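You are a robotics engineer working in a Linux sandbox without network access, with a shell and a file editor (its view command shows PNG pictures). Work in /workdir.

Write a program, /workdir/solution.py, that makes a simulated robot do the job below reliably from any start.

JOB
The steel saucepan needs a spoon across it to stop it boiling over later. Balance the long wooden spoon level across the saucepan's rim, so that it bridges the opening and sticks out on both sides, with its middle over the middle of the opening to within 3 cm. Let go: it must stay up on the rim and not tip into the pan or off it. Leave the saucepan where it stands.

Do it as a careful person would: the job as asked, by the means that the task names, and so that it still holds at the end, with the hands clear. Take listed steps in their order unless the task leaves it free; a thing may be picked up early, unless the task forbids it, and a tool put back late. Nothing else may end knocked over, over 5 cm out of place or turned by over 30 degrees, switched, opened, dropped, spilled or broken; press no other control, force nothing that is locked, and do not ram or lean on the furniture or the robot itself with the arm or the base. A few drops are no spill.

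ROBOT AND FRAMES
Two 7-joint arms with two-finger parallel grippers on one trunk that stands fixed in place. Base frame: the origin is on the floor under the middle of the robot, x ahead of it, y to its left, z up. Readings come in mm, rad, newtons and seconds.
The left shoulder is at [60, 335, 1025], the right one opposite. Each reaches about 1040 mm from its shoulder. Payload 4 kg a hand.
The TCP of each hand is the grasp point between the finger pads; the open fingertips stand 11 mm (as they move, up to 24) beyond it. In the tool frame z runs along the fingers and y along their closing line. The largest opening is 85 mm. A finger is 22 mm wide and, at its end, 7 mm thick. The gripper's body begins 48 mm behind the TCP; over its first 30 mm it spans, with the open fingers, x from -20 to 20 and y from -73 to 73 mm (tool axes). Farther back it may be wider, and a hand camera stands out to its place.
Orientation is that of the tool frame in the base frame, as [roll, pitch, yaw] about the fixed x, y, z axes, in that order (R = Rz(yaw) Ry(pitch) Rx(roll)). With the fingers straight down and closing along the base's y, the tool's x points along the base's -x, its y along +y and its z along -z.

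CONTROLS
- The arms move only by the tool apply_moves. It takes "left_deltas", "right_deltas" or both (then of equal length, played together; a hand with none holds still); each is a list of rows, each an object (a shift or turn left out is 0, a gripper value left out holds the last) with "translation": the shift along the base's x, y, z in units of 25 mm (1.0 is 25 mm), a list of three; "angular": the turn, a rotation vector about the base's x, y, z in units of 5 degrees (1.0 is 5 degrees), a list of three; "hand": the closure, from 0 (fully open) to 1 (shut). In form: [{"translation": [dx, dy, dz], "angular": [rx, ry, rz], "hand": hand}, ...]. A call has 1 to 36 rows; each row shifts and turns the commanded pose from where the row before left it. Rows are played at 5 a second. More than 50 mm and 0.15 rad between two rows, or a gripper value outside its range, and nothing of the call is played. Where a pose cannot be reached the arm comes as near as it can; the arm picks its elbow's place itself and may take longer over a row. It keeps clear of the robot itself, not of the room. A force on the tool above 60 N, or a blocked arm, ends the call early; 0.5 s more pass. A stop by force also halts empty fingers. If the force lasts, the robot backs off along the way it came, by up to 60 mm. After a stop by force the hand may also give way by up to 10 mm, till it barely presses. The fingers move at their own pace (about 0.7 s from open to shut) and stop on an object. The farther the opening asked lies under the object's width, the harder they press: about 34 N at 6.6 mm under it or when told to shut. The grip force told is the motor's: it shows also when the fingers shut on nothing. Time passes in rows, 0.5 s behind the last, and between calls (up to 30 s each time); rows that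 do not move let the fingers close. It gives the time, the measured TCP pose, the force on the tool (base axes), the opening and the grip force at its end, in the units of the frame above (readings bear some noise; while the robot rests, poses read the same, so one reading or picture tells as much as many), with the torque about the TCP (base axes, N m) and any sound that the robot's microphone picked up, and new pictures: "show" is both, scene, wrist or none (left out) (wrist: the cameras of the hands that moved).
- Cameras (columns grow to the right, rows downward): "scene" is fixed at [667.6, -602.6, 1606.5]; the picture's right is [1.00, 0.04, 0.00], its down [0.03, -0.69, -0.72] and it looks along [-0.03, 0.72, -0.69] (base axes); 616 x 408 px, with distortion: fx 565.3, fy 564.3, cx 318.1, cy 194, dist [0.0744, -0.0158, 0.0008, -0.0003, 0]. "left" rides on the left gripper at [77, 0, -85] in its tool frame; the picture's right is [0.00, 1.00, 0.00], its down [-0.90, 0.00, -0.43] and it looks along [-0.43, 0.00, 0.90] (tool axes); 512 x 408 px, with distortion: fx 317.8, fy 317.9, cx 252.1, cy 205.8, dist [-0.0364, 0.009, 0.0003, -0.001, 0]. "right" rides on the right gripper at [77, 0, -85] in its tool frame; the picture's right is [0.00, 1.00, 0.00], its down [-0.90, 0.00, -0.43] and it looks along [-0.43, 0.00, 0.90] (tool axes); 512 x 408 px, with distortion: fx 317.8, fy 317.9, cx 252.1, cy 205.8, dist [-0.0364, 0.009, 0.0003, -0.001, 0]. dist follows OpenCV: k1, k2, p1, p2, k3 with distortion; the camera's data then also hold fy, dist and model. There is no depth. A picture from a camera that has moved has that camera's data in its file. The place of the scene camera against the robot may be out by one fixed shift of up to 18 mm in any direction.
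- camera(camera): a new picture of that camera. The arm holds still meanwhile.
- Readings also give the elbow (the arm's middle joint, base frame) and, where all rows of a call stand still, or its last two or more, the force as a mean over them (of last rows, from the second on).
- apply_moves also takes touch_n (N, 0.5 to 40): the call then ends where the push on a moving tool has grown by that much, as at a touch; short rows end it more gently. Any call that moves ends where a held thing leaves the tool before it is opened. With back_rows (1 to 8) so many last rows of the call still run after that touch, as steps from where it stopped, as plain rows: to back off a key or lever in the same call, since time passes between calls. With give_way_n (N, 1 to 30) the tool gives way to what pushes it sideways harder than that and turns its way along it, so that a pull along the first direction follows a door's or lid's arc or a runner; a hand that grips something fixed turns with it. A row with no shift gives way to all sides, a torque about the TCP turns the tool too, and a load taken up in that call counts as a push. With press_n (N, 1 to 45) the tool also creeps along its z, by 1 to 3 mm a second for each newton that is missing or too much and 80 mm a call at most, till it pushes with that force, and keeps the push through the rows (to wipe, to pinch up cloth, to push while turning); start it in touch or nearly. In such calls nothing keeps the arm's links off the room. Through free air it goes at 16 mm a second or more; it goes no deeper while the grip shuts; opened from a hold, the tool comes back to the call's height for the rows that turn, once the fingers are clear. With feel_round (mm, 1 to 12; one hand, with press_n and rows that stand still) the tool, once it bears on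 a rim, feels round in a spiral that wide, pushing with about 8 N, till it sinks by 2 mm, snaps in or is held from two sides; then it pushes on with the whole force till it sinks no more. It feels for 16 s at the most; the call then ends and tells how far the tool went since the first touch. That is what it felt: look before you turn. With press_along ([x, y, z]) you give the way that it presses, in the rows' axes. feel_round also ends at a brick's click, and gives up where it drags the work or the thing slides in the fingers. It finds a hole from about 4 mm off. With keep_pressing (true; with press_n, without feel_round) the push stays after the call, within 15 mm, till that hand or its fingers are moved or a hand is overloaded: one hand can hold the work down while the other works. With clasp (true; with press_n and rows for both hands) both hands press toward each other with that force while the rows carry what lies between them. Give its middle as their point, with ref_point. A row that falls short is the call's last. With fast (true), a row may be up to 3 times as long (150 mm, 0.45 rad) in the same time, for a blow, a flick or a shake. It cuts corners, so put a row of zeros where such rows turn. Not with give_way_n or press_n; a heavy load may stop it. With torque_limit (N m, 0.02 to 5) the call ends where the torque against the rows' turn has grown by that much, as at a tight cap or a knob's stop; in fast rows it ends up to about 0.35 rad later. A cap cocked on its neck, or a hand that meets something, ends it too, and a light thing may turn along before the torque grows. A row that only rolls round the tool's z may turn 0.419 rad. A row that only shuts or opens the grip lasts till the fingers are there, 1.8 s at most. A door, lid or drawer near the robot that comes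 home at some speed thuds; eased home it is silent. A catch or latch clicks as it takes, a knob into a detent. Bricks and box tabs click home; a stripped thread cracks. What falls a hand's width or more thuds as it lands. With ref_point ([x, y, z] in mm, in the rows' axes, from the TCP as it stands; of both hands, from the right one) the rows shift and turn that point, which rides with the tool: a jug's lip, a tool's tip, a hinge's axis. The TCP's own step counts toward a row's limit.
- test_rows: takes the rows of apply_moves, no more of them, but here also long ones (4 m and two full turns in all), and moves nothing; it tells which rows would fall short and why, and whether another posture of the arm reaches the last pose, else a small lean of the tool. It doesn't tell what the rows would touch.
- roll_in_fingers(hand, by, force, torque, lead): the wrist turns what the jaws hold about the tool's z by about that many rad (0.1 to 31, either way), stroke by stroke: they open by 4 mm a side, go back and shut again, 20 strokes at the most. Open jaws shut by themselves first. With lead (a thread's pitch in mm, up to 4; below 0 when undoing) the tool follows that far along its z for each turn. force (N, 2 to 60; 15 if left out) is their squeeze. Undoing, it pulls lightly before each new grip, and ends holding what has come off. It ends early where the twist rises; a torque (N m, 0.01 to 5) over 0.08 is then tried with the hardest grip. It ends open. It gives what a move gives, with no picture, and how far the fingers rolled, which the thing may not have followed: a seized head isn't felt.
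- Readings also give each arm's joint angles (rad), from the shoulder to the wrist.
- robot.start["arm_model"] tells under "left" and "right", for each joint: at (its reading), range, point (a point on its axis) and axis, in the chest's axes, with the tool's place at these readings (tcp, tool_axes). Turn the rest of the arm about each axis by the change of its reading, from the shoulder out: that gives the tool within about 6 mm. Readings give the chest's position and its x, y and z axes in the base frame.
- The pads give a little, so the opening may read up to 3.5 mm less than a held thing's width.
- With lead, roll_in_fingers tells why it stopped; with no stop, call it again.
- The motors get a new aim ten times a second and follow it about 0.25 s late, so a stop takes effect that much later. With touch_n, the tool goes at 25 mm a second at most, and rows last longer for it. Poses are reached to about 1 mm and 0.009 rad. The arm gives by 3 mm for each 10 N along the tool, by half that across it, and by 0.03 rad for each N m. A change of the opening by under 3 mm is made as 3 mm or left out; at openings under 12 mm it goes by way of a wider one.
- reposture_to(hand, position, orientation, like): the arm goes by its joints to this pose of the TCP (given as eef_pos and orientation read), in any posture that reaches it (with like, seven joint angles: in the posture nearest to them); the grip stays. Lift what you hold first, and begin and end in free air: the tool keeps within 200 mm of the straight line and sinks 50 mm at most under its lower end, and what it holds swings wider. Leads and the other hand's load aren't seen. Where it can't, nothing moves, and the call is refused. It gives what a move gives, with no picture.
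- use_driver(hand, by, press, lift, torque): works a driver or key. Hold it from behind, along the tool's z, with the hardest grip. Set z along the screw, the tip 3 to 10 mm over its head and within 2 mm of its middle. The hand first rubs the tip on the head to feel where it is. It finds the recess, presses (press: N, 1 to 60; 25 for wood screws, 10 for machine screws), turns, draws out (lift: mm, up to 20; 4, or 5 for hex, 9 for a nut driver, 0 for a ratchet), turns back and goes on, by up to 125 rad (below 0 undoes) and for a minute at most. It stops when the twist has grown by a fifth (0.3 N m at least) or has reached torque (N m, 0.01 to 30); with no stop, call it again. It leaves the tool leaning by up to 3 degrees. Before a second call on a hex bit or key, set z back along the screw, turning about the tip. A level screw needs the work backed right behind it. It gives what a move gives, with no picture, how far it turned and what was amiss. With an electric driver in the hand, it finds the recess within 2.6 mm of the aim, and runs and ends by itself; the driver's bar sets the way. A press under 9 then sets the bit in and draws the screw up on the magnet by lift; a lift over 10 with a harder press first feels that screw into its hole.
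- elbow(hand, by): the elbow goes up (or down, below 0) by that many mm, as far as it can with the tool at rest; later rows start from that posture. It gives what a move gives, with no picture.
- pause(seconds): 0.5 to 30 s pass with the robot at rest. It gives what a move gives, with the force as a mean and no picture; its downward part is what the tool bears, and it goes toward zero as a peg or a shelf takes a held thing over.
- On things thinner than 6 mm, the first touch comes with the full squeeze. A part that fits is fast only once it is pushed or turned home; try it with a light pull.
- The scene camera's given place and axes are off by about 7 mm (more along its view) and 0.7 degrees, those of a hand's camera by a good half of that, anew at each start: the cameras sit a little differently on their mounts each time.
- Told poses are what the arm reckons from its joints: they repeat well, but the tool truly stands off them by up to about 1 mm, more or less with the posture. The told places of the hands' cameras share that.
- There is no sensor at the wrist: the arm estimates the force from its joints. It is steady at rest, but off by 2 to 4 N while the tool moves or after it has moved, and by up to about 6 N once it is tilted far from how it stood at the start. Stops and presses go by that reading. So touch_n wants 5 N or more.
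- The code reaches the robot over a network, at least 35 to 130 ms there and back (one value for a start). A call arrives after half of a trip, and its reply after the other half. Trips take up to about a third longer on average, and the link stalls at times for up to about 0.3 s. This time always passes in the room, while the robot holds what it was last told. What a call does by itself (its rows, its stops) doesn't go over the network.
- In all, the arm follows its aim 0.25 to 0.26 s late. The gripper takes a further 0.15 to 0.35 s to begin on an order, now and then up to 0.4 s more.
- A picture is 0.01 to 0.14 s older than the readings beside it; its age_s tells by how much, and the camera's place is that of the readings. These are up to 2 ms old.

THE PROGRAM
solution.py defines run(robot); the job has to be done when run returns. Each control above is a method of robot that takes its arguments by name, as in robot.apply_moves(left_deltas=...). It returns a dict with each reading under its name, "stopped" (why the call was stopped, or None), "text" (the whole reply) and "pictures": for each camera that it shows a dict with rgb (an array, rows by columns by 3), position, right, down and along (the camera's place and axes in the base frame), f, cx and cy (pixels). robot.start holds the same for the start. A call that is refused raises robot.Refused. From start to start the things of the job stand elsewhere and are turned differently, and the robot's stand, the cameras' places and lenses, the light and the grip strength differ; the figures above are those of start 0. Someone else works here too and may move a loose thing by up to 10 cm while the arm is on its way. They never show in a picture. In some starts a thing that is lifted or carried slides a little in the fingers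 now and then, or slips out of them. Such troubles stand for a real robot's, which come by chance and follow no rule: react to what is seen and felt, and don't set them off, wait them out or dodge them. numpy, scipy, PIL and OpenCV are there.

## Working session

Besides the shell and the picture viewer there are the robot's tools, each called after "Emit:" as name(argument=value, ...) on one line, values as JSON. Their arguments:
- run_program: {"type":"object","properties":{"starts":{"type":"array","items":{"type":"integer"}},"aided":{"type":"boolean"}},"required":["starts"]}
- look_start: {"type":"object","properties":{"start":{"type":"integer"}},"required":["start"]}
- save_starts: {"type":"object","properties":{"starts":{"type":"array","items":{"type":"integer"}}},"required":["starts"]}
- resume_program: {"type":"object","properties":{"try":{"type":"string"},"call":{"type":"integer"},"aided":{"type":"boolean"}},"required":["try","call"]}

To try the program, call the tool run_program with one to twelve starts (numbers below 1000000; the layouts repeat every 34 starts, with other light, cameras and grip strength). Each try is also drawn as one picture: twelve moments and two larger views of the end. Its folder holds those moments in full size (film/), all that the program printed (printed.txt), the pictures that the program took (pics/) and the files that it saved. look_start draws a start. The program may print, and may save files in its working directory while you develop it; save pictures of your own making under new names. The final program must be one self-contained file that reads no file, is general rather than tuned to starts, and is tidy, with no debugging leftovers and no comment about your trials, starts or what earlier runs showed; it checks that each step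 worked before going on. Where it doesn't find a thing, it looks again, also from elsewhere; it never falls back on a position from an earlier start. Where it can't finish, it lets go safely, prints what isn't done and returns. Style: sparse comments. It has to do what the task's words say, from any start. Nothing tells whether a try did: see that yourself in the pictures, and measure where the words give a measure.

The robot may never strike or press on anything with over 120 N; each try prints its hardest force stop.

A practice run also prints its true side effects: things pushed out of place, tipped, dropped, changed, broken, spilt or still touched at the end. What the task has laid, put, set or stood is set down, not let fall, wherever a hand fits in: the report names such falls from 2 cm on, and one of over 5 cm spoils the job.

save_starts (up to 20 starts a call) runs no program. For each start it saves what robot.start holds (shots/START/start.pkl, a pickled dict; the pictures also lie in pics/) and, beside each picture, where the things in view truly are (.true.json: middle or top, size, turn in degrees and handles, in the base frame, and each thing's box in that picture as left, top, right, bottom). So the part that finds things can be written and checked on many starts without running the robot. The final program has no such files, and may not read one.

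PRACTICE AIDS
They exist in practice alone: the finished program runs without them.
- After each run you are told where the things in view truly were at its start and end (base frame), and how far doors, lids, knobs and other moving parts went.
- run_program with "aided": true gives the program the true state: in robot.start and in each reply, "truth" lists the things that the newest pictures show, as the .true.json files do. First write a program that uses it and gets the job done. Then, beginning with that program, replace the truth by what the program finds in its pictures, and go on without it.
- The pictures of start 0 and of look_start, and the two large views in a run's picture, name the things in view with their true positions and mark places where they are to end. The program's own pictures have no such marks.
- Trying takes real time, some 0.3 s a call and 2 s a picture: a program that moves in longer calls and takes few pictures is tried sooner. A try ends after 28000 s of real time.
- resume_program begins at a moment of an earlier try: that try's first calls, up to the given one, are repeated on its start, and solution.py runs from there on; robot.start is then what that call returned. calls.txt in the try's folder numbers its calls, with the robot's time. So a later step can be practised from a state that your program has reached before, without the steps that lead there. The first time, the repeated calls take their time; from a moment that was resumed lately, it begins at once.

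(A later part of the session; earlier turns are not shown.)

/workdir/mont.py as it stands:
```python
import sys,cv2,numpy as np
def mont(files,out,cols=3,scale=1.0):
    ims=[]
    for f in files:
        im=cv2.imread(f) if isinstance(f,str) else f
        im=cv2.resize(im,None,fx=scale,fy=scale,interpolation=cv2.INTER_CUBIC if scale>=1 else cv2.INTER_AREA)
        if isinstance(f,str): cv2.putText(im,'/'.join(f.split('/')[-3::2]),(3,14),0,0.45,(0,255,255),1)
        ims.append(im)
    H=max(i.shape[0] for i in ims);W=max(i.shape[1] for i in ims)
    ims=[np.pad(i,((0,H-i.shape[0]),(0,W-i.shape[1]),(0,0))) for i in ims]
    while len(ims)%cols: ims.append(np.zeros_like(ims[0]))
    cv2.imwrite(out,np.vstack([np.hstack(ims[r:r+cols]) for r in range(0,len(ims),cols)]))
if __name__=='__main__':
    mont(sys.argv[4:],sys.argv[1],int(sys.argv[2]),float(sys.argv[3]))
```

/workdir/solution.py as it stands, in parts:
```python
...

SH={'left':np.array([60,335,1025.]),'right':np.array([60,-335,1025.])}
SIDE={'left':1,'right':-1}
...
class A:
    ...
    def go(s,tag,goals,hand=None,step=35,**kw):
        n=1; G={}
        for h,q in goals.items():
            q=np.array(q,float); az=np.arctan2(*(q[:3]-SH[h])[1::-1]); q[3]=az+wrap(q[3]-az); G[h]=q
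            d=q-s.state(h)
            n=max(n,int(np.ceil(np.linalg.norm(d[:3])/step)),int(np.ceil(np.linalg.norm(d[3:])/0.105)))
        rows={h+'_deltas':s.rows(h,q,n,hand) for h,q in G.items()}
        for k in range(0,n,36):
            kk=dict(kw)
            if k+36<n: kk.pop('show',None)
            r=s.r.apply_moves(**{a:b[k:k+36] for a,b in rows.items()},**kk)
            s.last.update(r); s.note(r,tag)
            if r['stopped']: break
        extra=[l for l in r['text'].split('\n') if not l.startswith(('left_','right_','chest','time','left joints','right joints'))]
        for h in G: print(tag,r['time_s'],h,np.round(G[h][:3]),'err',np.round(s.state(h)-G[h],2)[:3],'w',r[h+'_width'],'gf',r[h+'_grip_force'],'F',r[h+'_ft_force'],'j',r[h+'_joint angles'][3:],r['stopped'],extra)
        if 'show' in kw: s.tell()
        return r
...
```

Emit:
run_program(starts=[0,15,5], aided=true)

```text
start 0: the program ran to its end; ended at 38 s after 23 calls; force stops 0; side effects: none; picture: runs/004_start0/film.png
truly, at the start (base frame, mm): wooden spoon middle [656.0, 105.0, 923.0], turned -90.0 degrees; saucepan middle [797.0, -150.0, 963.0], turned 0.0 degrees; cereal bowl middle [654.0, -450.0, 948.0], turned -180.0 degrees
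truly, at the end (base frame, mm): wooden spoon middle [714.0, -151.0, 1014.0], turned -60.0 degrees; saucepan middle [797.0, -150.0, 963.0], turned 0.0 degrees; cereal bowl middle [654.0, -450.0, 948.0], turned -180.0 degrees
truly, parts that move: towel drawer slides from 0 (shut) to 400 (open) mm: 0 at the start, 0 to 0 on the way, 0 at the end; spray bottle trigger turns from 0 (shut) to 20 (open) degrees: -0 at the start, -0 to -0 on the way, -0 at the end
 94. 1065.] err [ 0.4 -0.6  0.7] w 11.2 gf 28.7 F [0.3, 0.6, -1.8] j [0.974, -0.541, 1.346, 1.546] None []
      spoon [656.0, 104.0, 1049.0] -90.0 2 [1038.0, 1059.0] [[656.0, 164.0, 1048.0]] pan [797.0, -150.0, 963.0] 0.0
      spoon [656.0, 104.0, 1048.0] -90.0 2 [1038.0, 1059.0] [[656.0, 164.0, 1048.0]] pan [797.0, -150.0, 963.0] 0.0
over 24.1 left [ 720. -159. 1066.] err [ 0.74  1.4  -1.6 ] w 11.2 gf 28.5 F [1.4, 1.0, 0.2] j [0.808, -0.426, 0.841, 0.724] None []
      spoon [715.0, -148.0, 1047.0] -60.0 3 [1036.0, 1058.0] [[685.0, -97.0, 1046.0]] pan [797.0, -150.0, 963.0] 0.0
      spoon [714.0, -149.0, 1047.0] -60.0 3 [1036.0, 1058.0] [[685.0, -97.0, 1047.0]] pan [797.0, -150.0, 963.0] 0.0
low 25.3 left [ 720. -160. 1051.] err [-1.06 -0.4  -0.3 ] w 11.2 gf 28.8 F [1.7, 1.1, 0.0] j [0.84, -0.429, 0.806, 0.738] None []
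rim 28.6 left [ 720. -160. 1016.] err [ 0.84 -1.   16.  ] w 10.8 gf 29.2 F [1.5, 1.8, 1.5] j [0.869, -0.469, 0.773, 0.777] stopped in row 14 (left hand): the force on the tool changed by as much as was asked; the commanded pose now lies on the row's line, as far along as the tool got ["stopped in row 14 (left hand): the force on the tool changed by as much as was asked; the commanded pose now lies on the row's line, as far along as the tool got"]
      spoon [714.0, -152.0, 1014.0] -60.0 3 [1004.0, 1025.0] [[685.0, -100.0, 1013.0]] pan [797.0, -150.0, 963.0] 0.0
      spoon [714.0, -152.0, 1014.0] -60.0 3 [1004.0, 1025.0] [[685.0, -100.0, 1013.0]] pan [797.0, -150.0, 963.0] 0.0
open 29.9 left [ 720. -161. 1032.] err [-0.4  0.5 -0.4] w 34.0 gf 0.1 F [1.6, 1.5, 0.2] j [0.873, -0.469, 0.773, 0.778] None []
      spoon [714.0, -151.0, 1014.0] -60.0 1 [1005.0, 1023.0] [[684.0, -100.0, 1013.0]] pan [797.0, -150.0, 963.0] 0.0
away 31.5 left [ 710. -143. 1093.] err [0.22 0.12 0.21] w 34.0 gf 0.0 F [0.5, 2.1, -1.0] j [0.82, -0.447, 0.895, 0.726] None []
      spoon [714.0, -151.0, 1014.0] -60.0 1 [1005.0, 1023.0] [[684.0, -100.0, 1013.0]] pan [797.0, -150.0, 963.0] 0.0
end0 34.0 left [ 499.   33. 1288.] err [-0.08  0.25 -1.41] w 85.1 gf 0.2 F [2.0, 1.5, -1.8] j [1.587, -0.295, 0.709, 0.354] None []
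      spoon [714.0, -151.0, 1014.0] -60.0 1 [1005.0, 1023.0] [[684.0, -100.0, 1013.0]] pan [797.0, -150.0, 963.0] 0.0
      spoon [714.0, -151.0, 1014.0] -60.0 1 [1005.0, 1023.0] [[684.0, -100.0, 1013.0]] pan [797.0, -150.0, 963.0] 0.0
      spoon [714.0, -151.0, 1014.0] -60.0 1 [1005.0, 1023.0] [[684.0, -100.0, 1013.0]] pan [797.0, -150.0, 963.0] 0.0

start 15: the program ran to its end; ended at 33 s after 15 calls; force stops 0; side effects: wooden spoon lies in saucepan, not on its rim; wooden spoon was dropped, not set down; picture: runs/004_start15/film.png
truly, at the start (base frame, mm): wooden spoon middle [818.0, 16.0, 922.0], turned -90.0 degrees; saucepan middle [692.0, -266.0, 963.0], turned -175.0 degrees
truly, at the end (base frame, mm): wooden spoon middle [837.0, 21.0, 922.0], turned -65.0 degrees; saucepan middle [692.0, -266.0, 963.0], turned -175.0 degrees
truly, parts that move: spray bottle trigger turns from 0 (shut) to 20 (open) degrees: -0 at the start, -0 to -0 on the way, -0 at the end; towel drawer slides from 0 (shut) to 400 (open) mm: 0 at the start, 0 to 0 on the way, 0 at the end; tap lever turns from 0 (shut) to 40 (open) degrees: -0 at the start, -0 to -0 on the way, -0 at the end; tap spout turns from 0 (shut) to 60 (open) degrees: 0 at the start, 0 to 0 on the way, 0 at the end
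 [692.0, -266.0, 963.0] -175.0
near 16.2 left [814.  79. 948.] err [-0.4   0.93 -0.1 ] w 35.3 gf 0.0 F [-1.4, 0.0, 1.6] j [0.773, -0.866, 1.082, 1.405] None []
touch 18.5 left [814.  79. 932.] err [ 0.6  -0.27  6.1 ] w 35.3 gf 0.0 F [-1.4, 1.7, 3.5] j [0.789, -0.871, 1.061, 1.426] stopped in row 8 (left hand): the force on the tool changed by as much as was asked; the commanded pose now lies on the row's line, as far along as the tool got ["stopped in row 8 (left hand): the force on the tool changed by as much as was asked; the commanded pose now lies on the row's line, as far along as the tool got"]
      spoon [818.0, 16.0, 922.0] -90.0 0 [914.0, 930.0] [[818.0, 75.0, 921.0]] pan [692.0, -266.0, 963.0] -175.0
close 19.3 left [815.  79. 940.] err [-0.2  0.1 -0.3] w 35.3 gf 0.1 F [-1.4, 1.7, 2.3] j [0.787, -0.869, 1.061, 1.424] None []
      spoon [841.0, 19.0, 922.0] -66.0 6 [911.0, 933.0] [[817.0, 73.0, 921.0]] pan [692.0, -266.0, 963.0] -175.0
lift0 23.9 left [815.  79. 959.] err [-0.7  0.2  0.1] w 12.0 gf 36.2 F [-0.9, 1.0, -1.1] j [0.757, -0.855, 1.096, 1.391] None []
      spoon [841.0, 19.0, 942.0] -66.0 6 [931.0, 953.0] [[817.0, 73.0, 941.0]] pan [692.0, -266.0, 963.0] -175.0
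lift1 25.5 left [ 815.   79. 1064.] err [ 0.5 -0.3 -1.2] w 0.0 gf 28.5 F [-1.8, 1.0, -0.3] j [0.475, -0.794, 1.316, 1.164] stopped in row 5 (left hand): the held thing left the tool; the commanded pose is now the measured one ['stopped in row 5 (left hand): the held thing left the tool; the commanded pose is now the measured one']
      spoon [837.0, 21.0, 922.0] -65.0 0 [914.0, 930.0] [[812.0, 75.0, 920.0]] pan [692.0, -266.0, 963.0] -175.0
      spoon [837.0, 21.0, 922.0] -65.0 0 [914.0, 930.0] [[812.0, 75.0, 920.0]] pan [692.0, -266.0, 963.0] -175.0
over 28.7 left [ 738. -209. 1063.] err [-0.09  0.19 -0.6 ] w 0.0 gf 29.1 F [-1.2, 0.7, 0.9] j [0.627, -0.627, 0.885, 0.496] None []
      spoon [837.0, 21.0, 922.0] -65.0 0 [914.0, 930.0] [[812.0, 75.0, 920.0]] pan [692.0, -266.0, 963.0] -175.0
      spoon [837.0, 21.0, 922.0] -65.0 0 [914.0, 930.0] [[812.0, 75.0, 920.0]] pan [692.0, -266.0, 963.0] -175.0
LOST
end 32.8 left [ 455.  176. 1287.] err [-0.47  0.69  0.44] w 0.0 gf 29.0 F [-1.6, 0.0, 1.2] j [1.695, -0.091, 0.883, 0.276] None []
end 32.8 right [ 455. -265. 1287.] err [-0.17  0.51 -0.26] w 85.3 gf 0.0 F [3.0, 1.1, -0.2] j [1.66, -0.866, 1.309, 1.122] None []
      spoon [837.0, 21.0, 922.0] -65.0 0 [914.0, 930.0] [[812.0, 75.0, 920.0]] pan [692.0, -266.0, 963.0] -175.0

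start 5: the program ran to its end; ended at 40 s after 24 calls; force stops 0; side effects: none; picture: runs/004_start5/film.png
truly, at the start (base frame, mm): wooden spoon middle [625.0, -360.0, 922.0], turned -90.0 degrees; saucepan middle [843.0, -316.0, 963.0], turned 0.0 degrees
truly, at the end (base frame, mm): wooden spoon middle [760.0, -315.0, 1014.0], turned -120.0 degrees; saucepan middle [843.0, -316.0, 963.0], turned 0.0 degrees; cereal bowl middle [700.0, -616.0, 948.0], turned -180.0 degrees
truly, parts that move: towel drawer slides from 0 (shut) to 400 (open) mm: 0 at the start, 0 to 0 on the way, 0 at the end; spray bottle trigger turns from 0 (shut) to 20 (open) degrees: -0 at the start, -0 to -0 on the way, -0 at the end
r [-0.5  0.6  0.3] w 10.7 gf 19.2 F [0.4, -0.2, 0.5] j [0.78, 0.826, 1.843, 1.22] None []
      spoon [625.0, -359.0, 1047.0] -91.0 6 [1037.0, 1058.0] [[626.0, -300.0, 1046.0]] pan [843.0, -316.0, 963.0] 0.0
      spoon [625.0, -359.0, 1047.0] -90.0 6 [1036.0, 1057.0] [[626.0, -300.0, 1046.0]] pan [843.0, -316.0, 963.0] 0.0
over 26.9 right [ 748. -338. 1066.] err [-0.35 -0.6   0.  ] w 10.7 gf 18.8 F [-0.9, 1.0, -0.8] j [0.709, 0.913, 1.517, 0.782] None []
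      spoon [760.0, -318.0, 1047.0] -120.0 7 [1036.0, 1058.0] [[791.0, -266.0, 1045.0]] pan [843.0, -316.0, 963.0] 0.0
      spoon [760.0, -317.0, 1047.0] -120.0 7 [1036.0, 1058.0] [[790.0, -266.0, 1045.0]] pan [843.0, -316.0, 963.0] 0.0
low 28.0 right [ 748. -337. 1051.] err [ 0.35  0.5  -0.1 ] w 10.7 gf 18.7 F [1.1, -1.8, 0.7] j [0.757, 0.913, 1.48, 0.771] None []
rim 30.8 right [ 748. -337. 1016.] err [ 0.05  0.1  17.3 ] w 10.7 gf 18.9 F [-2.4, 1.8, 2.6] j [0.826, 0.915, 1.424, 0.756] stopped in row 11 (right hand): the force on the tool changed by as much as was asked; the commanded pose now lies on the row's line, as far along as the tool got ["stopped in row 11 (right hand): the force on the tool changed by as much as was asked; the commanded pose now lies on the row's line, as far along as the tool got"]
      spoon [761.0, -316.0, 1014.0] -121.0 6 [1003.0, 1025.0] [[791.0, -265.0, 1013.0]] pan [843.0, -316.0, 963.0] 0.0
      spoon [761.0, -316.0, 1014.0] -121.0 6 [1003.0, 1025.0] [[791.0, -265.0, 1013.0]] pan [843.0, -316.0, 963.0] 0.0
open 32.2 right [ 748. -336. 1033.] err [0. 0. 0.] w 34.0 gf 0.0 F [-2.3, 1.8, 2.1] j [0.826, 0.915, 1.424, 0.756] None []
      spoon [760.0, -315.0, 1014.0] -120.0 1 [1005.0, 1023.0] [[791.0, -264.0, 1013.0]] pan [843.0, -316.0, 963.0] 0.0
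away 33.8 right [ 739. -351. 1098.] err [ 0.16  0.2  -0.58] w 34.0 gf 0.0 F [0.3, 0.9, 0.4] j [0.646, 0.866, 1.571, 0.812] None []
      spoon [760.0, -315.0, 1014.0] -120.0 1 [1005.0, 1023.0] [[791.0, -264.0, 1013.0]] pan [843.0, -316.0, 963.0] 0.0
end0 36.4 right [ 506. -498. 1290.] err [-0.57  0.49  0.23] w 85.1 gf 0.1 F [0.5, 1.0, 1.3] j [1.312, 0.59, 1.286, 0.422] None []
      spoon [760.0, -315.0, 1014.0] -120.0 1 [1005.0, 1023.0] [[791.0, -264.0, 1013.0]] pan [843.0, -316.0, 963.0] 0.0
      spoon [760.0, -315.0, 1014.0] -120.0 1 [1005.0, 1023.0] [[791.0, -264.0, 1013.0]] pan [843.0, -316.0, 963.0] 0.0
      spoon [760.0, -315.0, 1014.0] -120.0 1 [1005.0, 1023.0] [[791.0, -264.0, 1013.0]] pan [843.0, -316.0, 963.0] 0.0
```

```bash
cd /workdir; ls runs/004_start15 runs/004_start15/pics | tr '\n' ' '; cut -c1-230 runs/004_start15/printed.txt; cut -c1-230 runs/004_start5/printed.txt | head -32; python mont.py mine/a.png 4 0.9 $(ls runs/004_start15/pics/*.png | tail -n +4 | head -16)
```

```text
runs/004_start15: calls.txt film film.png log.json pics printed.txt solution.py  runs/004_start15/pics: 000_left.json 000_left.png 000_right.json 000_right.png 000_scene.json 000_scene.png 001_left.json 001_left.png 001_right.json 001_right.png 001_scene.json 001_scene.png 003_left.json 003_left.png 003_scene.json 003_scene.png 004_right.json 004_right.png 005_left.json 005_left.png 007_left.json 007_left.png 010_left.json 010_left.png 011_left.json 011_left.png 013_left.json 013_left.png 013_scene.json 013_scene.png 014_right.json 014_right.png 015_left.json 015_left.png 015_scene.json 015_scene.png 016_right.json 016_right.png 017_left.json 017_left.png 017_right.json 017_right.png 017_scene.json 017_scene.png survey 6.0 left [ 455.  176. 1287.] err [0.33 0.29 0.44] w 85.3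 gf 0.0 F [-0.5, 0.8, 0.8] j [1.682, -0.438, 0.951, 0.574] None []
survey 6.0 right [ 455. -265. 1287.] err [-0.67 -0.29  0.54] w 85.3 gf 0.0 F [0.4, 1.0, 0.0] j [1.677, -0.578, 1.105, 0.88] None []
      spoon [818.0, 16.0, 922.0] -90.0 0 [914.0, 930.0] [[818.0, 75.0, 921.0]] pan [692.0, -266.0, 963.0] -175.0
(np.float64(29.7), 'left', 1, -55, 45, 24, np.float64(0.27925268031909267), 224, 681, 716, 702)
park 8.9 right [ 482. -557. 1299.] err [-0.03  0.32 -0.4 ] w 85.3 gf 0.1 F [0.9, 1.6, 0.7] j [0.998, -1.276, 2.051, 1.703] None []
hover0 12.7 left [ 803.  105. 1092.] err [-0.    0.39  0.82] w 47.2 gf 0.1 F [-0.8, 0.2, -0.2] j [0.49, -0.81, 1.374, 1.164] None []
      spoon [818.0, 16.0, 922.0] -90.0 0 [914.0, 930.0] [[818.0, 75.0, 921.0]] pan [692.0, -266.0, 963.0] -175.0
      spoon [818.0, 16.0, 922.0] -90.0 0 [914.0, 930.0] [[818.0, 75.0, 921.0]] pan [692.0, -266.0, 963.0] -175.0
hover1 14.9 left [814.  79. 983.] err [ 0.2  -0.47 -1.7 ] w 47.2 gf 0.2 F [-1.8, -0.4, 1.0] j [0.71, -0.824, 1.134, 1.333] None []
      spoon [818.0, 16.0, 922.0] -90.0 0 [914.0, 930.0] [[818.0, 75.0, 921.0]] pan [692.0, -266.0, 963.0] -175.0
near 16.2 left [814.  79. 948.] err [-0.4   0.93 -0.1 ] w 35.3 gf 0.0 F [-1.4, 0.0, 1.6] j [0.773, -0.866, 1.082, 1.405] None []
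touch 18.5 left [814.  79. 932.] err [ 0.6  -0.27  6.1 ] w 35.3 gf 0.0 F [-1.4, 1.7, 3.5] j [0.789, -0.871, 1.061, 1.426] stopped in row 8 (left hand): the force on the tool changed by as much as was asked; the commanded pose now 
      spoon [818.0, 16.0, 922.0] -90.0 0 [914.0, 930.0] [[818.0, 75.0, 921.0]] pan [692.0, -266.0, 963.0] -175.0
close 19.3 left [815.  79. 940.] err [-0.2  0.1 -0.3] w 35.3 gf 0.1 F [-1.4, 1.7, 2.3] j [0.787, -0.869, 1.061, 1.424] None []
      spoon [841.0, 19.0, 922.0] -66.0 6 [911.0, 933.0] [[817.0, 73.0, 921.0]] pan [692.0, -266.0, 963.0] -175.0
lift0 23.9 left [815.  79. 959.] err [-0.7  0.2  0.1] w 12.0 gf 36.2 F [-0.9, 1.0, -1.1] j [0.757, -0.855, 1.096, 1.391] None []
      spoon [841.0, 19.0, 942.0] -66.0 6 [931.0, 953.0] [[817.0, 73.0, 941.0]] pan [692.0, -266.0, 963.0] -175.0
lift1 25.5 left [ 815.   79. 1064.] err [ 0.5 -0.3 -1.2] w 0.0 gf 28.5 F [-1.8, 1.0, -0.3] j [0.475, -0.794, 1.316, 1.164] stopped in row 5 (left hand): the held thing left the tool; the commanded pose is now the measured one ['st
      spoon [837.0, 21.0, 922.0] -65.0 0 [914.0, 930.0] [[812.0, 75.0, 920.0]] pan [692.0, -266.0, 963.0] -175.0
      spoon [837.0, 21.0, 922.0] -65.0 0 [914.0, 930.0] [[812.0, 75.0, 920.0]] pan [692.0, -266.0, 963.0] -175.0
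over 28.7 left [ 738. -209. 1063.] err [-0.09  0.19 -0.6 ] w 0.0 gf 29.1 F [-1.2, 0.7, 0.9] j [0.627, -0.627, 0.885, 0.496] None []
      spoon [837.0, 21.0, 922.0] -65.0 0 [914.0, 930.0] [[812.0, 75.0, 920.0]] pan [692.0, -266.0, 963.0] -175.0
      spoon [837.0, 21.0, 922.0] -65.0 0 [914.0, 930.0] [[812.0, 75.0, 920.0]] pan [692.0, -266.0, 963.0] -175.0
LOST
end 32.8 left [ 455.  176. 1287.] err [-0.47  0.69  0.44] w 0.0 gf 29.0 F [-1.6, 0.0, 1.2] j [1.695, -0.091, 0.883, 0.276] None []
end 32.8 right [ 455. -265. 1287.] err [-0.17  0.51 -0.26] w 85.3 gf 0.0 F [3.0, 1.1, -0.2] j [1.66, -0.866, 1.309, 1.122] None []
      spoon [837.0, 21.0, 922.0] -65.0 0 [914.0, 930.0] [[812.0, 75.0, 920.0]] pan [692.0, -266.0, 963.0] -175.0
survey 8.6 left [ 455.    5. 1287.] err [ 0.43  0.19 -0.26] w 85.1 gf 0.1 F [-1.8, -0.6, 0.8] j [1.541, 0.236, 0.833, -0.288] None []
survey 8.6 right [ 455. -436. 1287.] err [-0.47 -0.19 -0.26] w 85.1 gf 0.0 F [-0.4, 2.4, 0.8] j [1.452, 0.841, 1.487, 0.019] None []
      spoon [625.0, -360.0, 922.0] -90.0 0 [914.0, 930.0] [[625.0, -301.0, 920.0]] pan [843.0, -316.0, 963.0] 0.0
(np.float64(4.5), 'right', -1, 20, 35, 0, np.float64(-0.5235987755982987), 26, 632, 676, 685)
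park 10.6 left [ 473.   97. 1297.] err [-0.1  -0.56 -0.45] w 85.1 gf 0.1 F [-0.1, -0.8, 0.9] j [1.775, -0.159, 0.62, 0.74] None []
hover0 13.3 right [ 625. -407. 1097.] err [-0.1   0.21  0.37] w 47.4 gf 0.0 F [-0.3, 0.2, 1.4] j [0.593, 0.911, 1.988, 1.276] None []
      spoon [625.0, -360.0, 922.0] -90.0 0 [914.0, 930.0] [[625.0, -301.0, 920.0]] pan [843.0, -316.0, 963.0] 0.0
      spoon [625.0, -360.0, 922.0] -90.0 0 [914.0, 930.0] [[625.0, -301.0, 920.0]] pan [843.0, -316.0, 963.0] 0.0
hover1 14.8 right [ 625. -384.  985.] err [-0.7  -0.23 -0.16] w 47.4 gf 0.0 F [0.2, 2.0, 0.2] j [0.981, 0.885, 1.703, 1.204] None []
      spoon [625.0, -360.0, 922.0] -90.0 0 [914.0, 930.0] [[625.0, -301.0, 920.0]] pan [843.0, -316.0, 963.0] 0.0
near 16.1 right [ 625. -384.  950.] err [ 0.2  -0.03  0.44] w 36.3 gf 0.1 F [0.5, 0.4, 1.2] j [1.035, 0.902, 1.648, 1.215] None []
touch 18.3 right [ 625. -384.  934.] err [0.7  0.27 6.04] w 36.3 gf 0.1 F [-0.3, -1.5, 2.5] j [1.049, 0.92, 1.637, 1.213] stopped in row 8 (right hand): the force on the tool changed by as much as was asked; the commanded pose now
      spoon [625.0, -360.0, 922.0] -90.0 0 [914.0, 930.0] [[625.0, -301.0, 920.0]] pan [843.0, -316.0, 963.0] 0.0
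close 19.2 right [ 626. -384.  941.] err [ 0.1  0.1 -0.1] w 36.3 gf 0.1 F [-0.6, -1.5, 1.7] j [1.047, 0.918, 1.639, 1.213] None []
      spoon [626.0, -360.0, 922.0] -90.0 7 [911.0, 932.0] [[626.0, -300.0, 920.0]] pan [843.0, -316.0, 963.0] 0.0
lift0 23.4 right [ 626. -384.  961.] err [ 0.  -0.2 -0.1] w 10.7 gf 18.9 F [0.7, 0.3, -1.0] j [1.018, 0.895, 1.665, 1.213] None []
      spoon [626.0, -360.0, 942.0] -90.0 7 [931.0, 952.0] [[626.0, -301.0, 940.0]] pan [843.0, -316.0, 963.0] 0.0
lift1 25.0 right [ 626. -384. 1066.] err [-0.5  0.6  0.3] w 10.7 gf 19.2 F [0.4, -0.2, 0.5] j [0.78, 0.826, 1.843, 1.22] None []
      spoon [625.0, -359.0, 1047.0] -91.0 6 [1037.0, 1058.0] [[626.0, -300.0, 1046.0]] pan [843.0, -316.0, 963.0] 0.0
      spoon [625.0, -359.0, 1047.0] -90.0 6 [1036.0, 1057.0] [[626.0, -300.0, 1046.0]] pan [843.0, -316.0, 963.0] 0.0
over 26.9 right [ 748. -338. 1066.] err [-0.35 -0.6   0.  ] w 10.7 gf 18.8 F [-0.9, 1.0, -0.8] j [0.709, 0.913, 1.517, 0.782] None []
      spoon [760.0, -318.0, 1047.0] -120.0 7 [1036.0, 1058.0] [[791.0, -266.0, 1045.0]] pan [843.0, -316.0, 963.0] 0.0
      spoon [760.0, -317.0, 1047.0] -120.0 7 [1036.0, 1058.0] [[790.0, -266.0, 1045.0]] pan [843.0, -316.0, 963.0] 0.0
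low 28.0 right [ 748. -337. 1051.] err [ 0.35  0.5  -0.1 ] w 10.7 gf 18.7 F [1.1, -1.8, 0.7] j [0.757, 0.913, 1.48, 0.771] None []
rim 30.8 right [ 748. -337. 1016.] err [ 0.05  0.1  17.3 ] w 10.7 gf 18.9 F [-2.4, 1.8, 2.6] j [0.826, 0.915, 1.424, 0.756] stopped in row 11 (right hand): the force on the tool changed by as much as was asked; the commanded pose 
      spoon [761.0, -316.0, 1014.0] -121.0 6 [1003.0, 1025.0] [[791.0, -265.0, 1013.0]] pan [843.0, -316.0, 963.0] 0.0
      spoon [761.0, -316.0, 1014.0] -121.0 6 [1003.0, 1025.0] [[791.0, -265.0, 1013.0]] pan [843.0, -316.0, 963.0] 0.0
open 32.2 right [ 748. -336. 1033.] err [0. 0. 0.] w 34.0 gf 0.0 F [-2.3, 1.8, 2.1] j [0.826, 0.915, 1.424, 0.756] None []
      spoon [760.0, -315.0, 1014.0] -120.0 1 [1005.0, 1023.0] [[791.0, -264.0, 1013.0]] pan [843.0, -316.0, 963.0] 0.0
away 33.8 right [ 739. -351. 1098.] err [ 0.16  0.2  -0.58] w 34.0 gf 0.0 F [0.3, 0.9, 0.4] j [0.646, 0.866, 1.571, 0.812] None []
      spoon [760.0, -315.0, 1014.0] -120.0 1 [1005.0, 1023.0] [[791.0, -264.0, 1013.0]] pan [843.0, -316.0, 963.0] 0.0
end0 36.4 right [ 506. -498. 1290.] err [-0.57  0.49  0.23] w 85.1 gf 0.1 F [0.5, 1.0, 1.3] j [1.312, 0.59, 1.286, 0.422] None []
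```

View /workdir/mine/a.png

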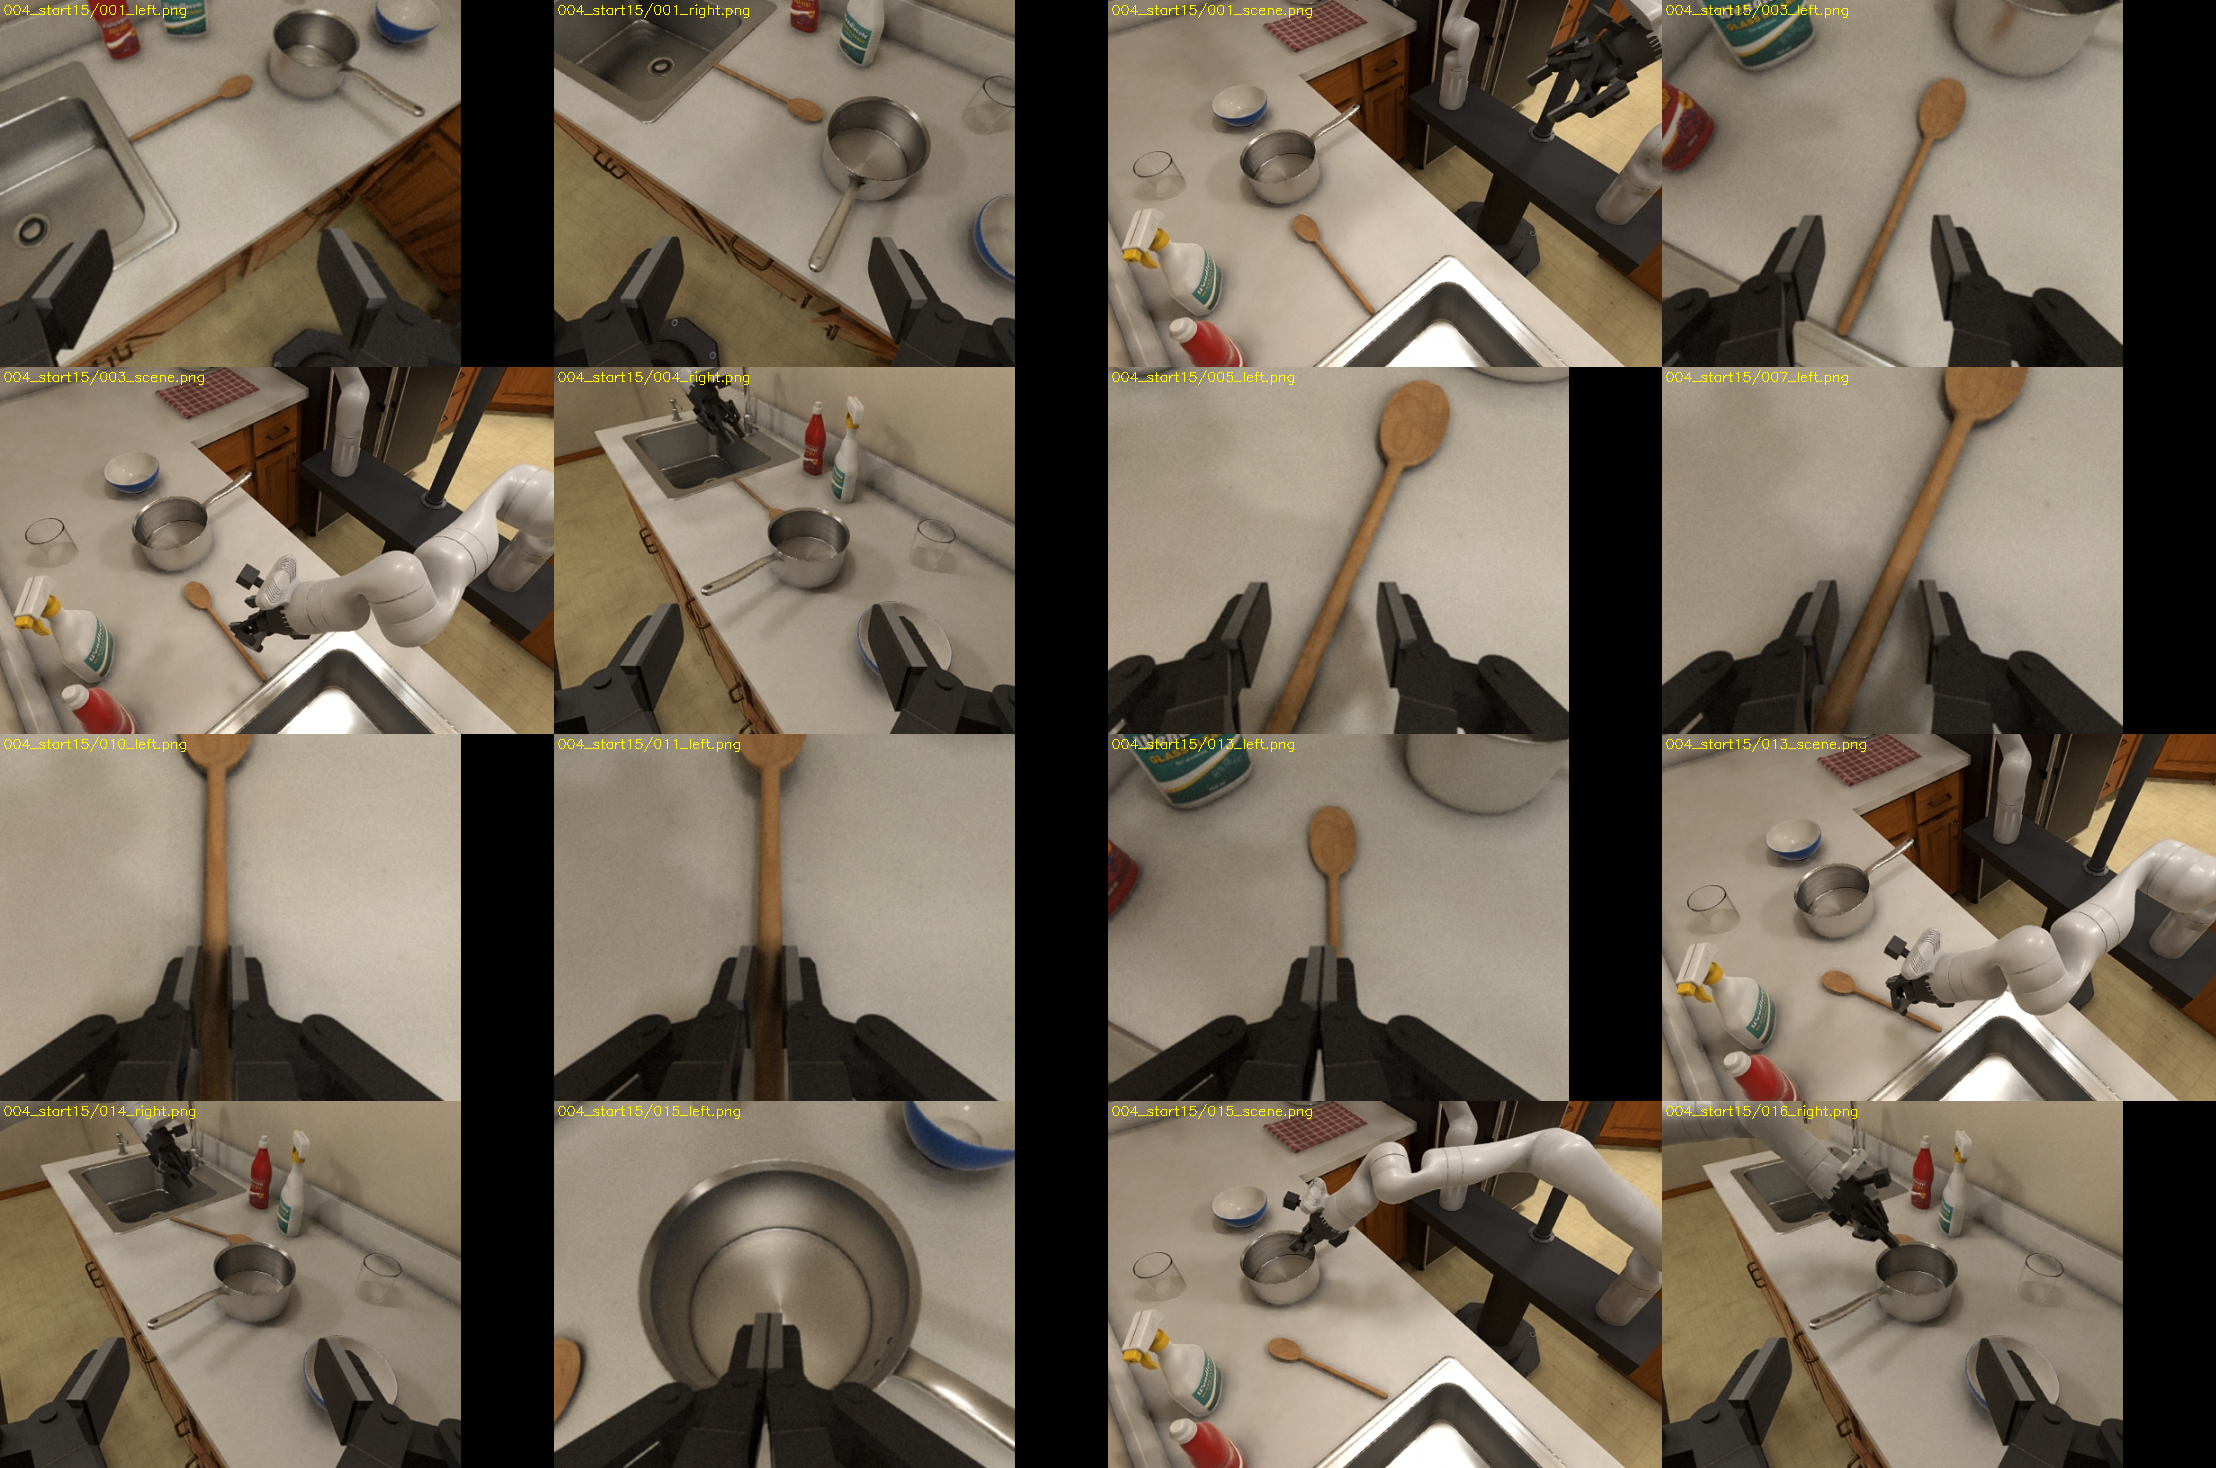

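```bash
cd /workdir; python - <<'E'
s=open('solution.py').read()
s=s.replace("SH={'left'","def print(*a):\n    open('trace.txt','a').write(' '.join(map(str,a))+'\\n')\nSH={'left'",1)
s=s.replace("r['stopped'],extra)","(r['stopped'] or '')[:70],[e[:120] for e in extra if not e.startswith('stopped')])")
open('solution.py','w').write(s)
E
cp solution.py dev/aided1.py
```

```text
(no output)
```

Emit:
run_program(starts=[1,2,3,4,6,7,8,9,10,12,22,49], aided=true)

```text
start 1: the program ran to its end; ended at 29 s after 15 calls; force stops 0; side effects: wooden spoon lies in saucepan, not on its rim; wooden spoon was dropped, not set down; picture: runs/005_start1/film.png
truly, at the start (base frame, mm): wooden spoon middle [551.0, -68.0, 922.0], turned -90.0 degrees; saucepan middle [765.0, -150.0, 963.0], turned 0.0 degrees; cereal bowl middle [622.0, -450.0, 948.0], turned 180.0 degrees
truly, at the end (base frame, mm): wooden spoon middle [550.0, -67.0, 922.0], turned -93.0 degrees; saucepan middle [765.0, -150.0, 963.0], turned 0.0 degrees; cereal bowl middle [622.0, -450.0, 948.0], turned 180.0 degrees
truly, parts that move: towel drawer slides from 0 (shut) to 400 (open) mm: 0 at the start, 0 to 0 on the way, 0 at the end

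start 2: the program ran to its end; ended at 30 s after 16 calls; force stops 0; side effects: wooden spoon lies in saucepan, not on its rim; picture: runs/005_start2/film.png
truly, at the start (base frame, mm): wooden spoon middle [592.0, -31.0, 923.0], turned -90.0 degrees; saucepan middle [604.0, -339.0, 963.0], turned -179.0 degrees; cereal bowl middle [546.0, -550.0, 948.0], turned 180.0 degrees
truly, at the end (base frame, mm): wooden spoon middle [614.0, -86.0, 922.0], turned -89.0 degrees; saucepan middle [604.0, -339.0, 963.0], turned -179.0 degrees; cereal bowl middle [546.0, -550.0, 948.0], turned 180.0 degrees
truly, parts that move: spray bottle trigger turns from 0 (shut) to 20 (open) degrees: -0 at the start, -0 to -0 on the way, -0 at the end; towel drawer slides from 0 (shut) to 400 (open) mm: 0 at the start, 0 to 0 on the way, 0 at the end

start 3: the program ran to its end; ended at 34 s after 16 calls; force stops 0; side effects: wooden spoon lies in saucepan, not on its rim; freezer door is still touched; picture: runs/005_start3/film.png
truly, at the start (base frame, mm): wooden spoon middle [525.0, -204.0, 922.0], turned -90.0 degrees; saucepan middle [783.0, -250.0, 963.0], turned 0.0 degrees; cereal bowl middle [640.0, -550.0, 948.0], turned 180.0 degrees
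truly, at the end (base frame, mm): wooden spoon middle [524.0, -204.0, 922.0], turned -90.0 degrees; saucepan middle [783.0, -250.0, 963.0], turned 0.0 degrees; cereal bowl middle [640.0, -550.0, 948.0], turned 180.0 degrees
truly, parts that move: towel drawer slides from 0 (shut) to 400 (open) mm: 0 at the start, 0 to 0 on the way, 0 at the end; spray bottle trigger turns from 0 (shut) to 20 (open) degrees: -0 at the start, -0 to -0 on the way, -0 at the end

start 4: the program ran to its end; ended at 41 s after 23 calls; force stops 0; side effects: none; picture: runs/005_start4/film.png
truly, at the start (base frame, mm): wooden spoon middle [505.0, 160.0, 922.0], turned -90.0 degrees; saucepan middle [817.0, -38.0, 963.0], turned 90.0 degrees
truly, at the end (base frame, mm): wooden spoon middle [815.0, -119.0, 1014.0], turned -140.0 degrees; saucepan middle [817.0, -38.0, 963.0], turned 90.0 degrees; cereal bowl middle [700.0, -423.0, 948.0], turned 180.0 degrees
truly, parts that move: towel drawer slides from 0 (shut) to 400 (open) mm: 0 at the start, 0 to 0 on the way, 0 at the end; spray bottle trigger turns from 0 (shut) to 20 (open) degrees: -0 at the start, -0 to -0 on the way, -0 at the end

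start 6: the program ran to its end; ended at 42 s after 23 calls; force stops 0; side effects: none; picture: runs/005_start6/film.png
truly, at the start (base frame, mm): wooden spoon middle [508.0, 71.0, 922.0], turned -90.0 degrees; saucepan middle [709.0, -200.0, 963.0], turned 0.0 degrees
truly, at the end (base frame, mm): wooden spoon middle [625.0, -200.0, 1014.0], turned -80.0 degrees; saucepan middle [709.0, -200.0, 963.0], turned 0.0 degrees; cereal bowl middle [566.0, -500.0, 948.0], turned 180.0 degrees
truly, parts that move: towel drawer slides from 0 (shut) to 400 (open) mm: 0 at the start, 0 to 0 on the way, 0 at the end

start 7: the program ran to its end; ended at 54 s after 30 calls; force stops 0; side effects: none; picture: runs/005_start7/film.png
truly, at the start (base frame, mm): wooden spoon middle [538.0, -224.0, 922.0], turned -90.0 degrees; saucepan middle [807.0, -250.0, 963.0], turned 0.0 degrees
truly, at the end (base frame, mm): wooden spoon middle [723.0, -251.0, 1014.0], turned -50.0 degrees; saucepan middle [807.0, -250.0, 963.0], turned 0.0 degrees; cereal bowl middle [664.0, -550.0, 948.0], turned 180.0 degrees
truly, parts that move: towel drawer slides from 0 (shut) to 400 (open) mm: 0 at the start, 0 to 0 on the way, 0 at the end; spray bottle trigger turns from 0 (shut) to 20 (open) degrees: -0 at the start, -0 to -0 on the way, -0 at the end

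start 8: the program ran to its end; ended at 40 s after 23 calls; force stops 0; side effects: none; picture: runs/005_start8/film.png
truly, at the start (base frame, mm): wooden spoon middle [513.0, -129.0, 922.0], turned -90.0 degrees; saucepan middle [739.0, -153.0, 963.0], turned 119.0 degrees
truly, at the end (base frame, mm): wooden spoon middle [779.0, -225.0, 1014.0], turned -20.0 degrees; saucepan middle [739.0, -153.0, 963.0], turned 119.0 degrees; cereal bowl middle [700.0, -482.0, 948.0], turned -180.0 degrees
truly, parts that move: towel drawer slides from 0 (shut) to 400 (open) mm: 0 at the start, 0 to 0 on the way, 0 at the end; spray bottle trigger turns from 0 (shut) to 20 (open) degrees: -0 at the start, -0 to -0 on the way, -0 at the end

start 9: the program ran to its end; ended at 28 s after 15 calls; force stops 0; side effects: wooden spoon lies in saucepan, not on its rim; freezer door is still touched; picture: runs/005_start9/film.png
truly, at the start (base frame, mm): wooden spoon middle [611.0, 9.0, 923.0], turned -90.0 degrees; saucepan middle [721.0, -320.0, 963.0], turned -16.0 degrees
truly, at the end (base frame, mm): wooden spoon middle [606.0, 21.0, 923.0], turned -89.0 degrees; saucepan middle [721.0, -320.0, 963.0], turned -16.0 degrees; cereal bowl middle [702.0, -550.0, 948.0], turned 180.0 degrees
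truly, parts that move: towel drawer slides from 0 (shut) to 400 (open) mm: 0 at the start, 0 to 0 on the way, 0 at the end; spray bottle trigger turns from 0 (shut) to 20 (open) degrees: -0 at the start, -0 to -0 on the way, -0 at the end

start 10: the program ran to its end; ended at 39 s after 23 calls; force stops 0; side effects: none; picture: runs/005_start10/film.png
truly, at the start (base frame, mm): wooden spoon middle [561.0, 11.0, 922.0], turned -90.0 degrees; saucepan middle [797.0, -200.0, 963.0], turned 0.0 degrees; cereal bowl middle [654.0, -500.0, 948.0], turned -180.0 degrees
truly, at the end (base frame, mm): wooden spoon middle [714.0, -199.0, 1014.0], turned -50.0 degrees; saucepan middle [797.0, -200.0, 963.0], turned 0.0 degrees; cereal bowl middle [654.0, -500.0, 948.0], turned -180.0 degrees
truly, parts that move: towel drawer slides from 0 (shut) to 400 (open) mm: 0 at the start, 0 to 0 on the way, 0 at the end; spray bottle trigger turns from 0 (shut) to 20 (open) degrees: -0 at the start, -0 to -0 on the way, -0 at the end

start 12: the program ran to its end; ended at 40 s after 23 calls; force stops 0; side effects: none; picture: runs/005_start12/film.png
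truly, at the start (base frame, mm): wooden spoon middle [750.0, 75.0, 922.0], turned -45.0 degrees; saucepan middle [742.0, 283.0, 963.0], turned 135.0 degrees
truly, at the end (base frame, mm): wooden spoon middle [801.0, 224.0, 1014.0], turned -10.0 degrees; saucepan middle [742.0, 283.0, 963.0], turned 135.0 degrees; spray bottle trigger middle [894.0, 501.0, 1139.0], turned to -0.0 degrees (shut 0.0, open 20.0)
truly, parts that move: towel drawer slides from 0 (shut) to 400 (open) mm: 0 at the start, 0 to 0 on the way, 0 at the end; spray bottle trigger turns from 0 (shut) to 20 (open) degrees: -0 at the start, -0 to -0 on the way, -0 at the end

start 22: the program ran to its end; ended at 40 s after 23 calls; force stops 0; side effects: none; picture: runs/005_start22/film.png
truly, at the start (base frame, mm): wooden spoon middle [789.0, -5.0, 923.0], turned -90.0 degrees; saucepan middle [843.0, -285.0, 963.0], turned 0.0 degrees
truly, at the end (base frame, mm): wooden spoon middle [760.0, -284.0, 1014.0], turned -110.0 degrees; saucepan middle [843.0, -285.0, 963.0], turned 0.0 degrees; cereal bowl middle [700.0, -585.0, 948.0], turned -180.0 degrees
truly, parts that move: towel drawer slides from 0 (shut) to 400 (open) mm: 0 at the start, 0 to 0 on the way, 0 at the end; spray bottle trigger turns from 0 (shut) to 20 (open) degrees: -0 at the start, -0 to -0 on the way, -0 at the end; tap lever turns from 0 (shut) to 40 (open) degrees: -0 at the start, -0 to -0 on the way, -0 at the end

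start 49: the program ran to its end; ended at 42 s after 23 calls; force stops 0; side effects: none; picture: runs/005_start49/film.png
truly, at the start (base frame, mm): wooden spoon middle [818.0, 16.0, 922.0], turned -90.0 degrees; saucepan middle [692.0, -266.0, 963.0], turned -175.0 degrees
truly, at the end (base frame, mm): wooden spoon middle [777.0, -257.0, 1014.0], turned -50.0 degrees; saucepan middle [692.0, -266.0, 963.0], turned -175.0 degrees; cereal bowl middle [750.0, -537.0, 948.0], turned 180.0 degrees
truly, parts that move: spray bottle trigger turns from 0 (shut) to 20 (open) degrees: -0 at the start, -0 to -0 on the way, -0 at the end; towel drawer slides from 0 (shut) to 400 (open) mm: 0 at the start, 0 to 0 on the way, 0 at the end; tap lever turns from 0 (shut) to 40 (open) degrees: -0 at the start, -0 to -0 on the way, -0 at the end; tap spout turns from 0 (shut) to 60 (open) degrees: 0 at the start, 0 to 0 on the way, 0 at the end
```

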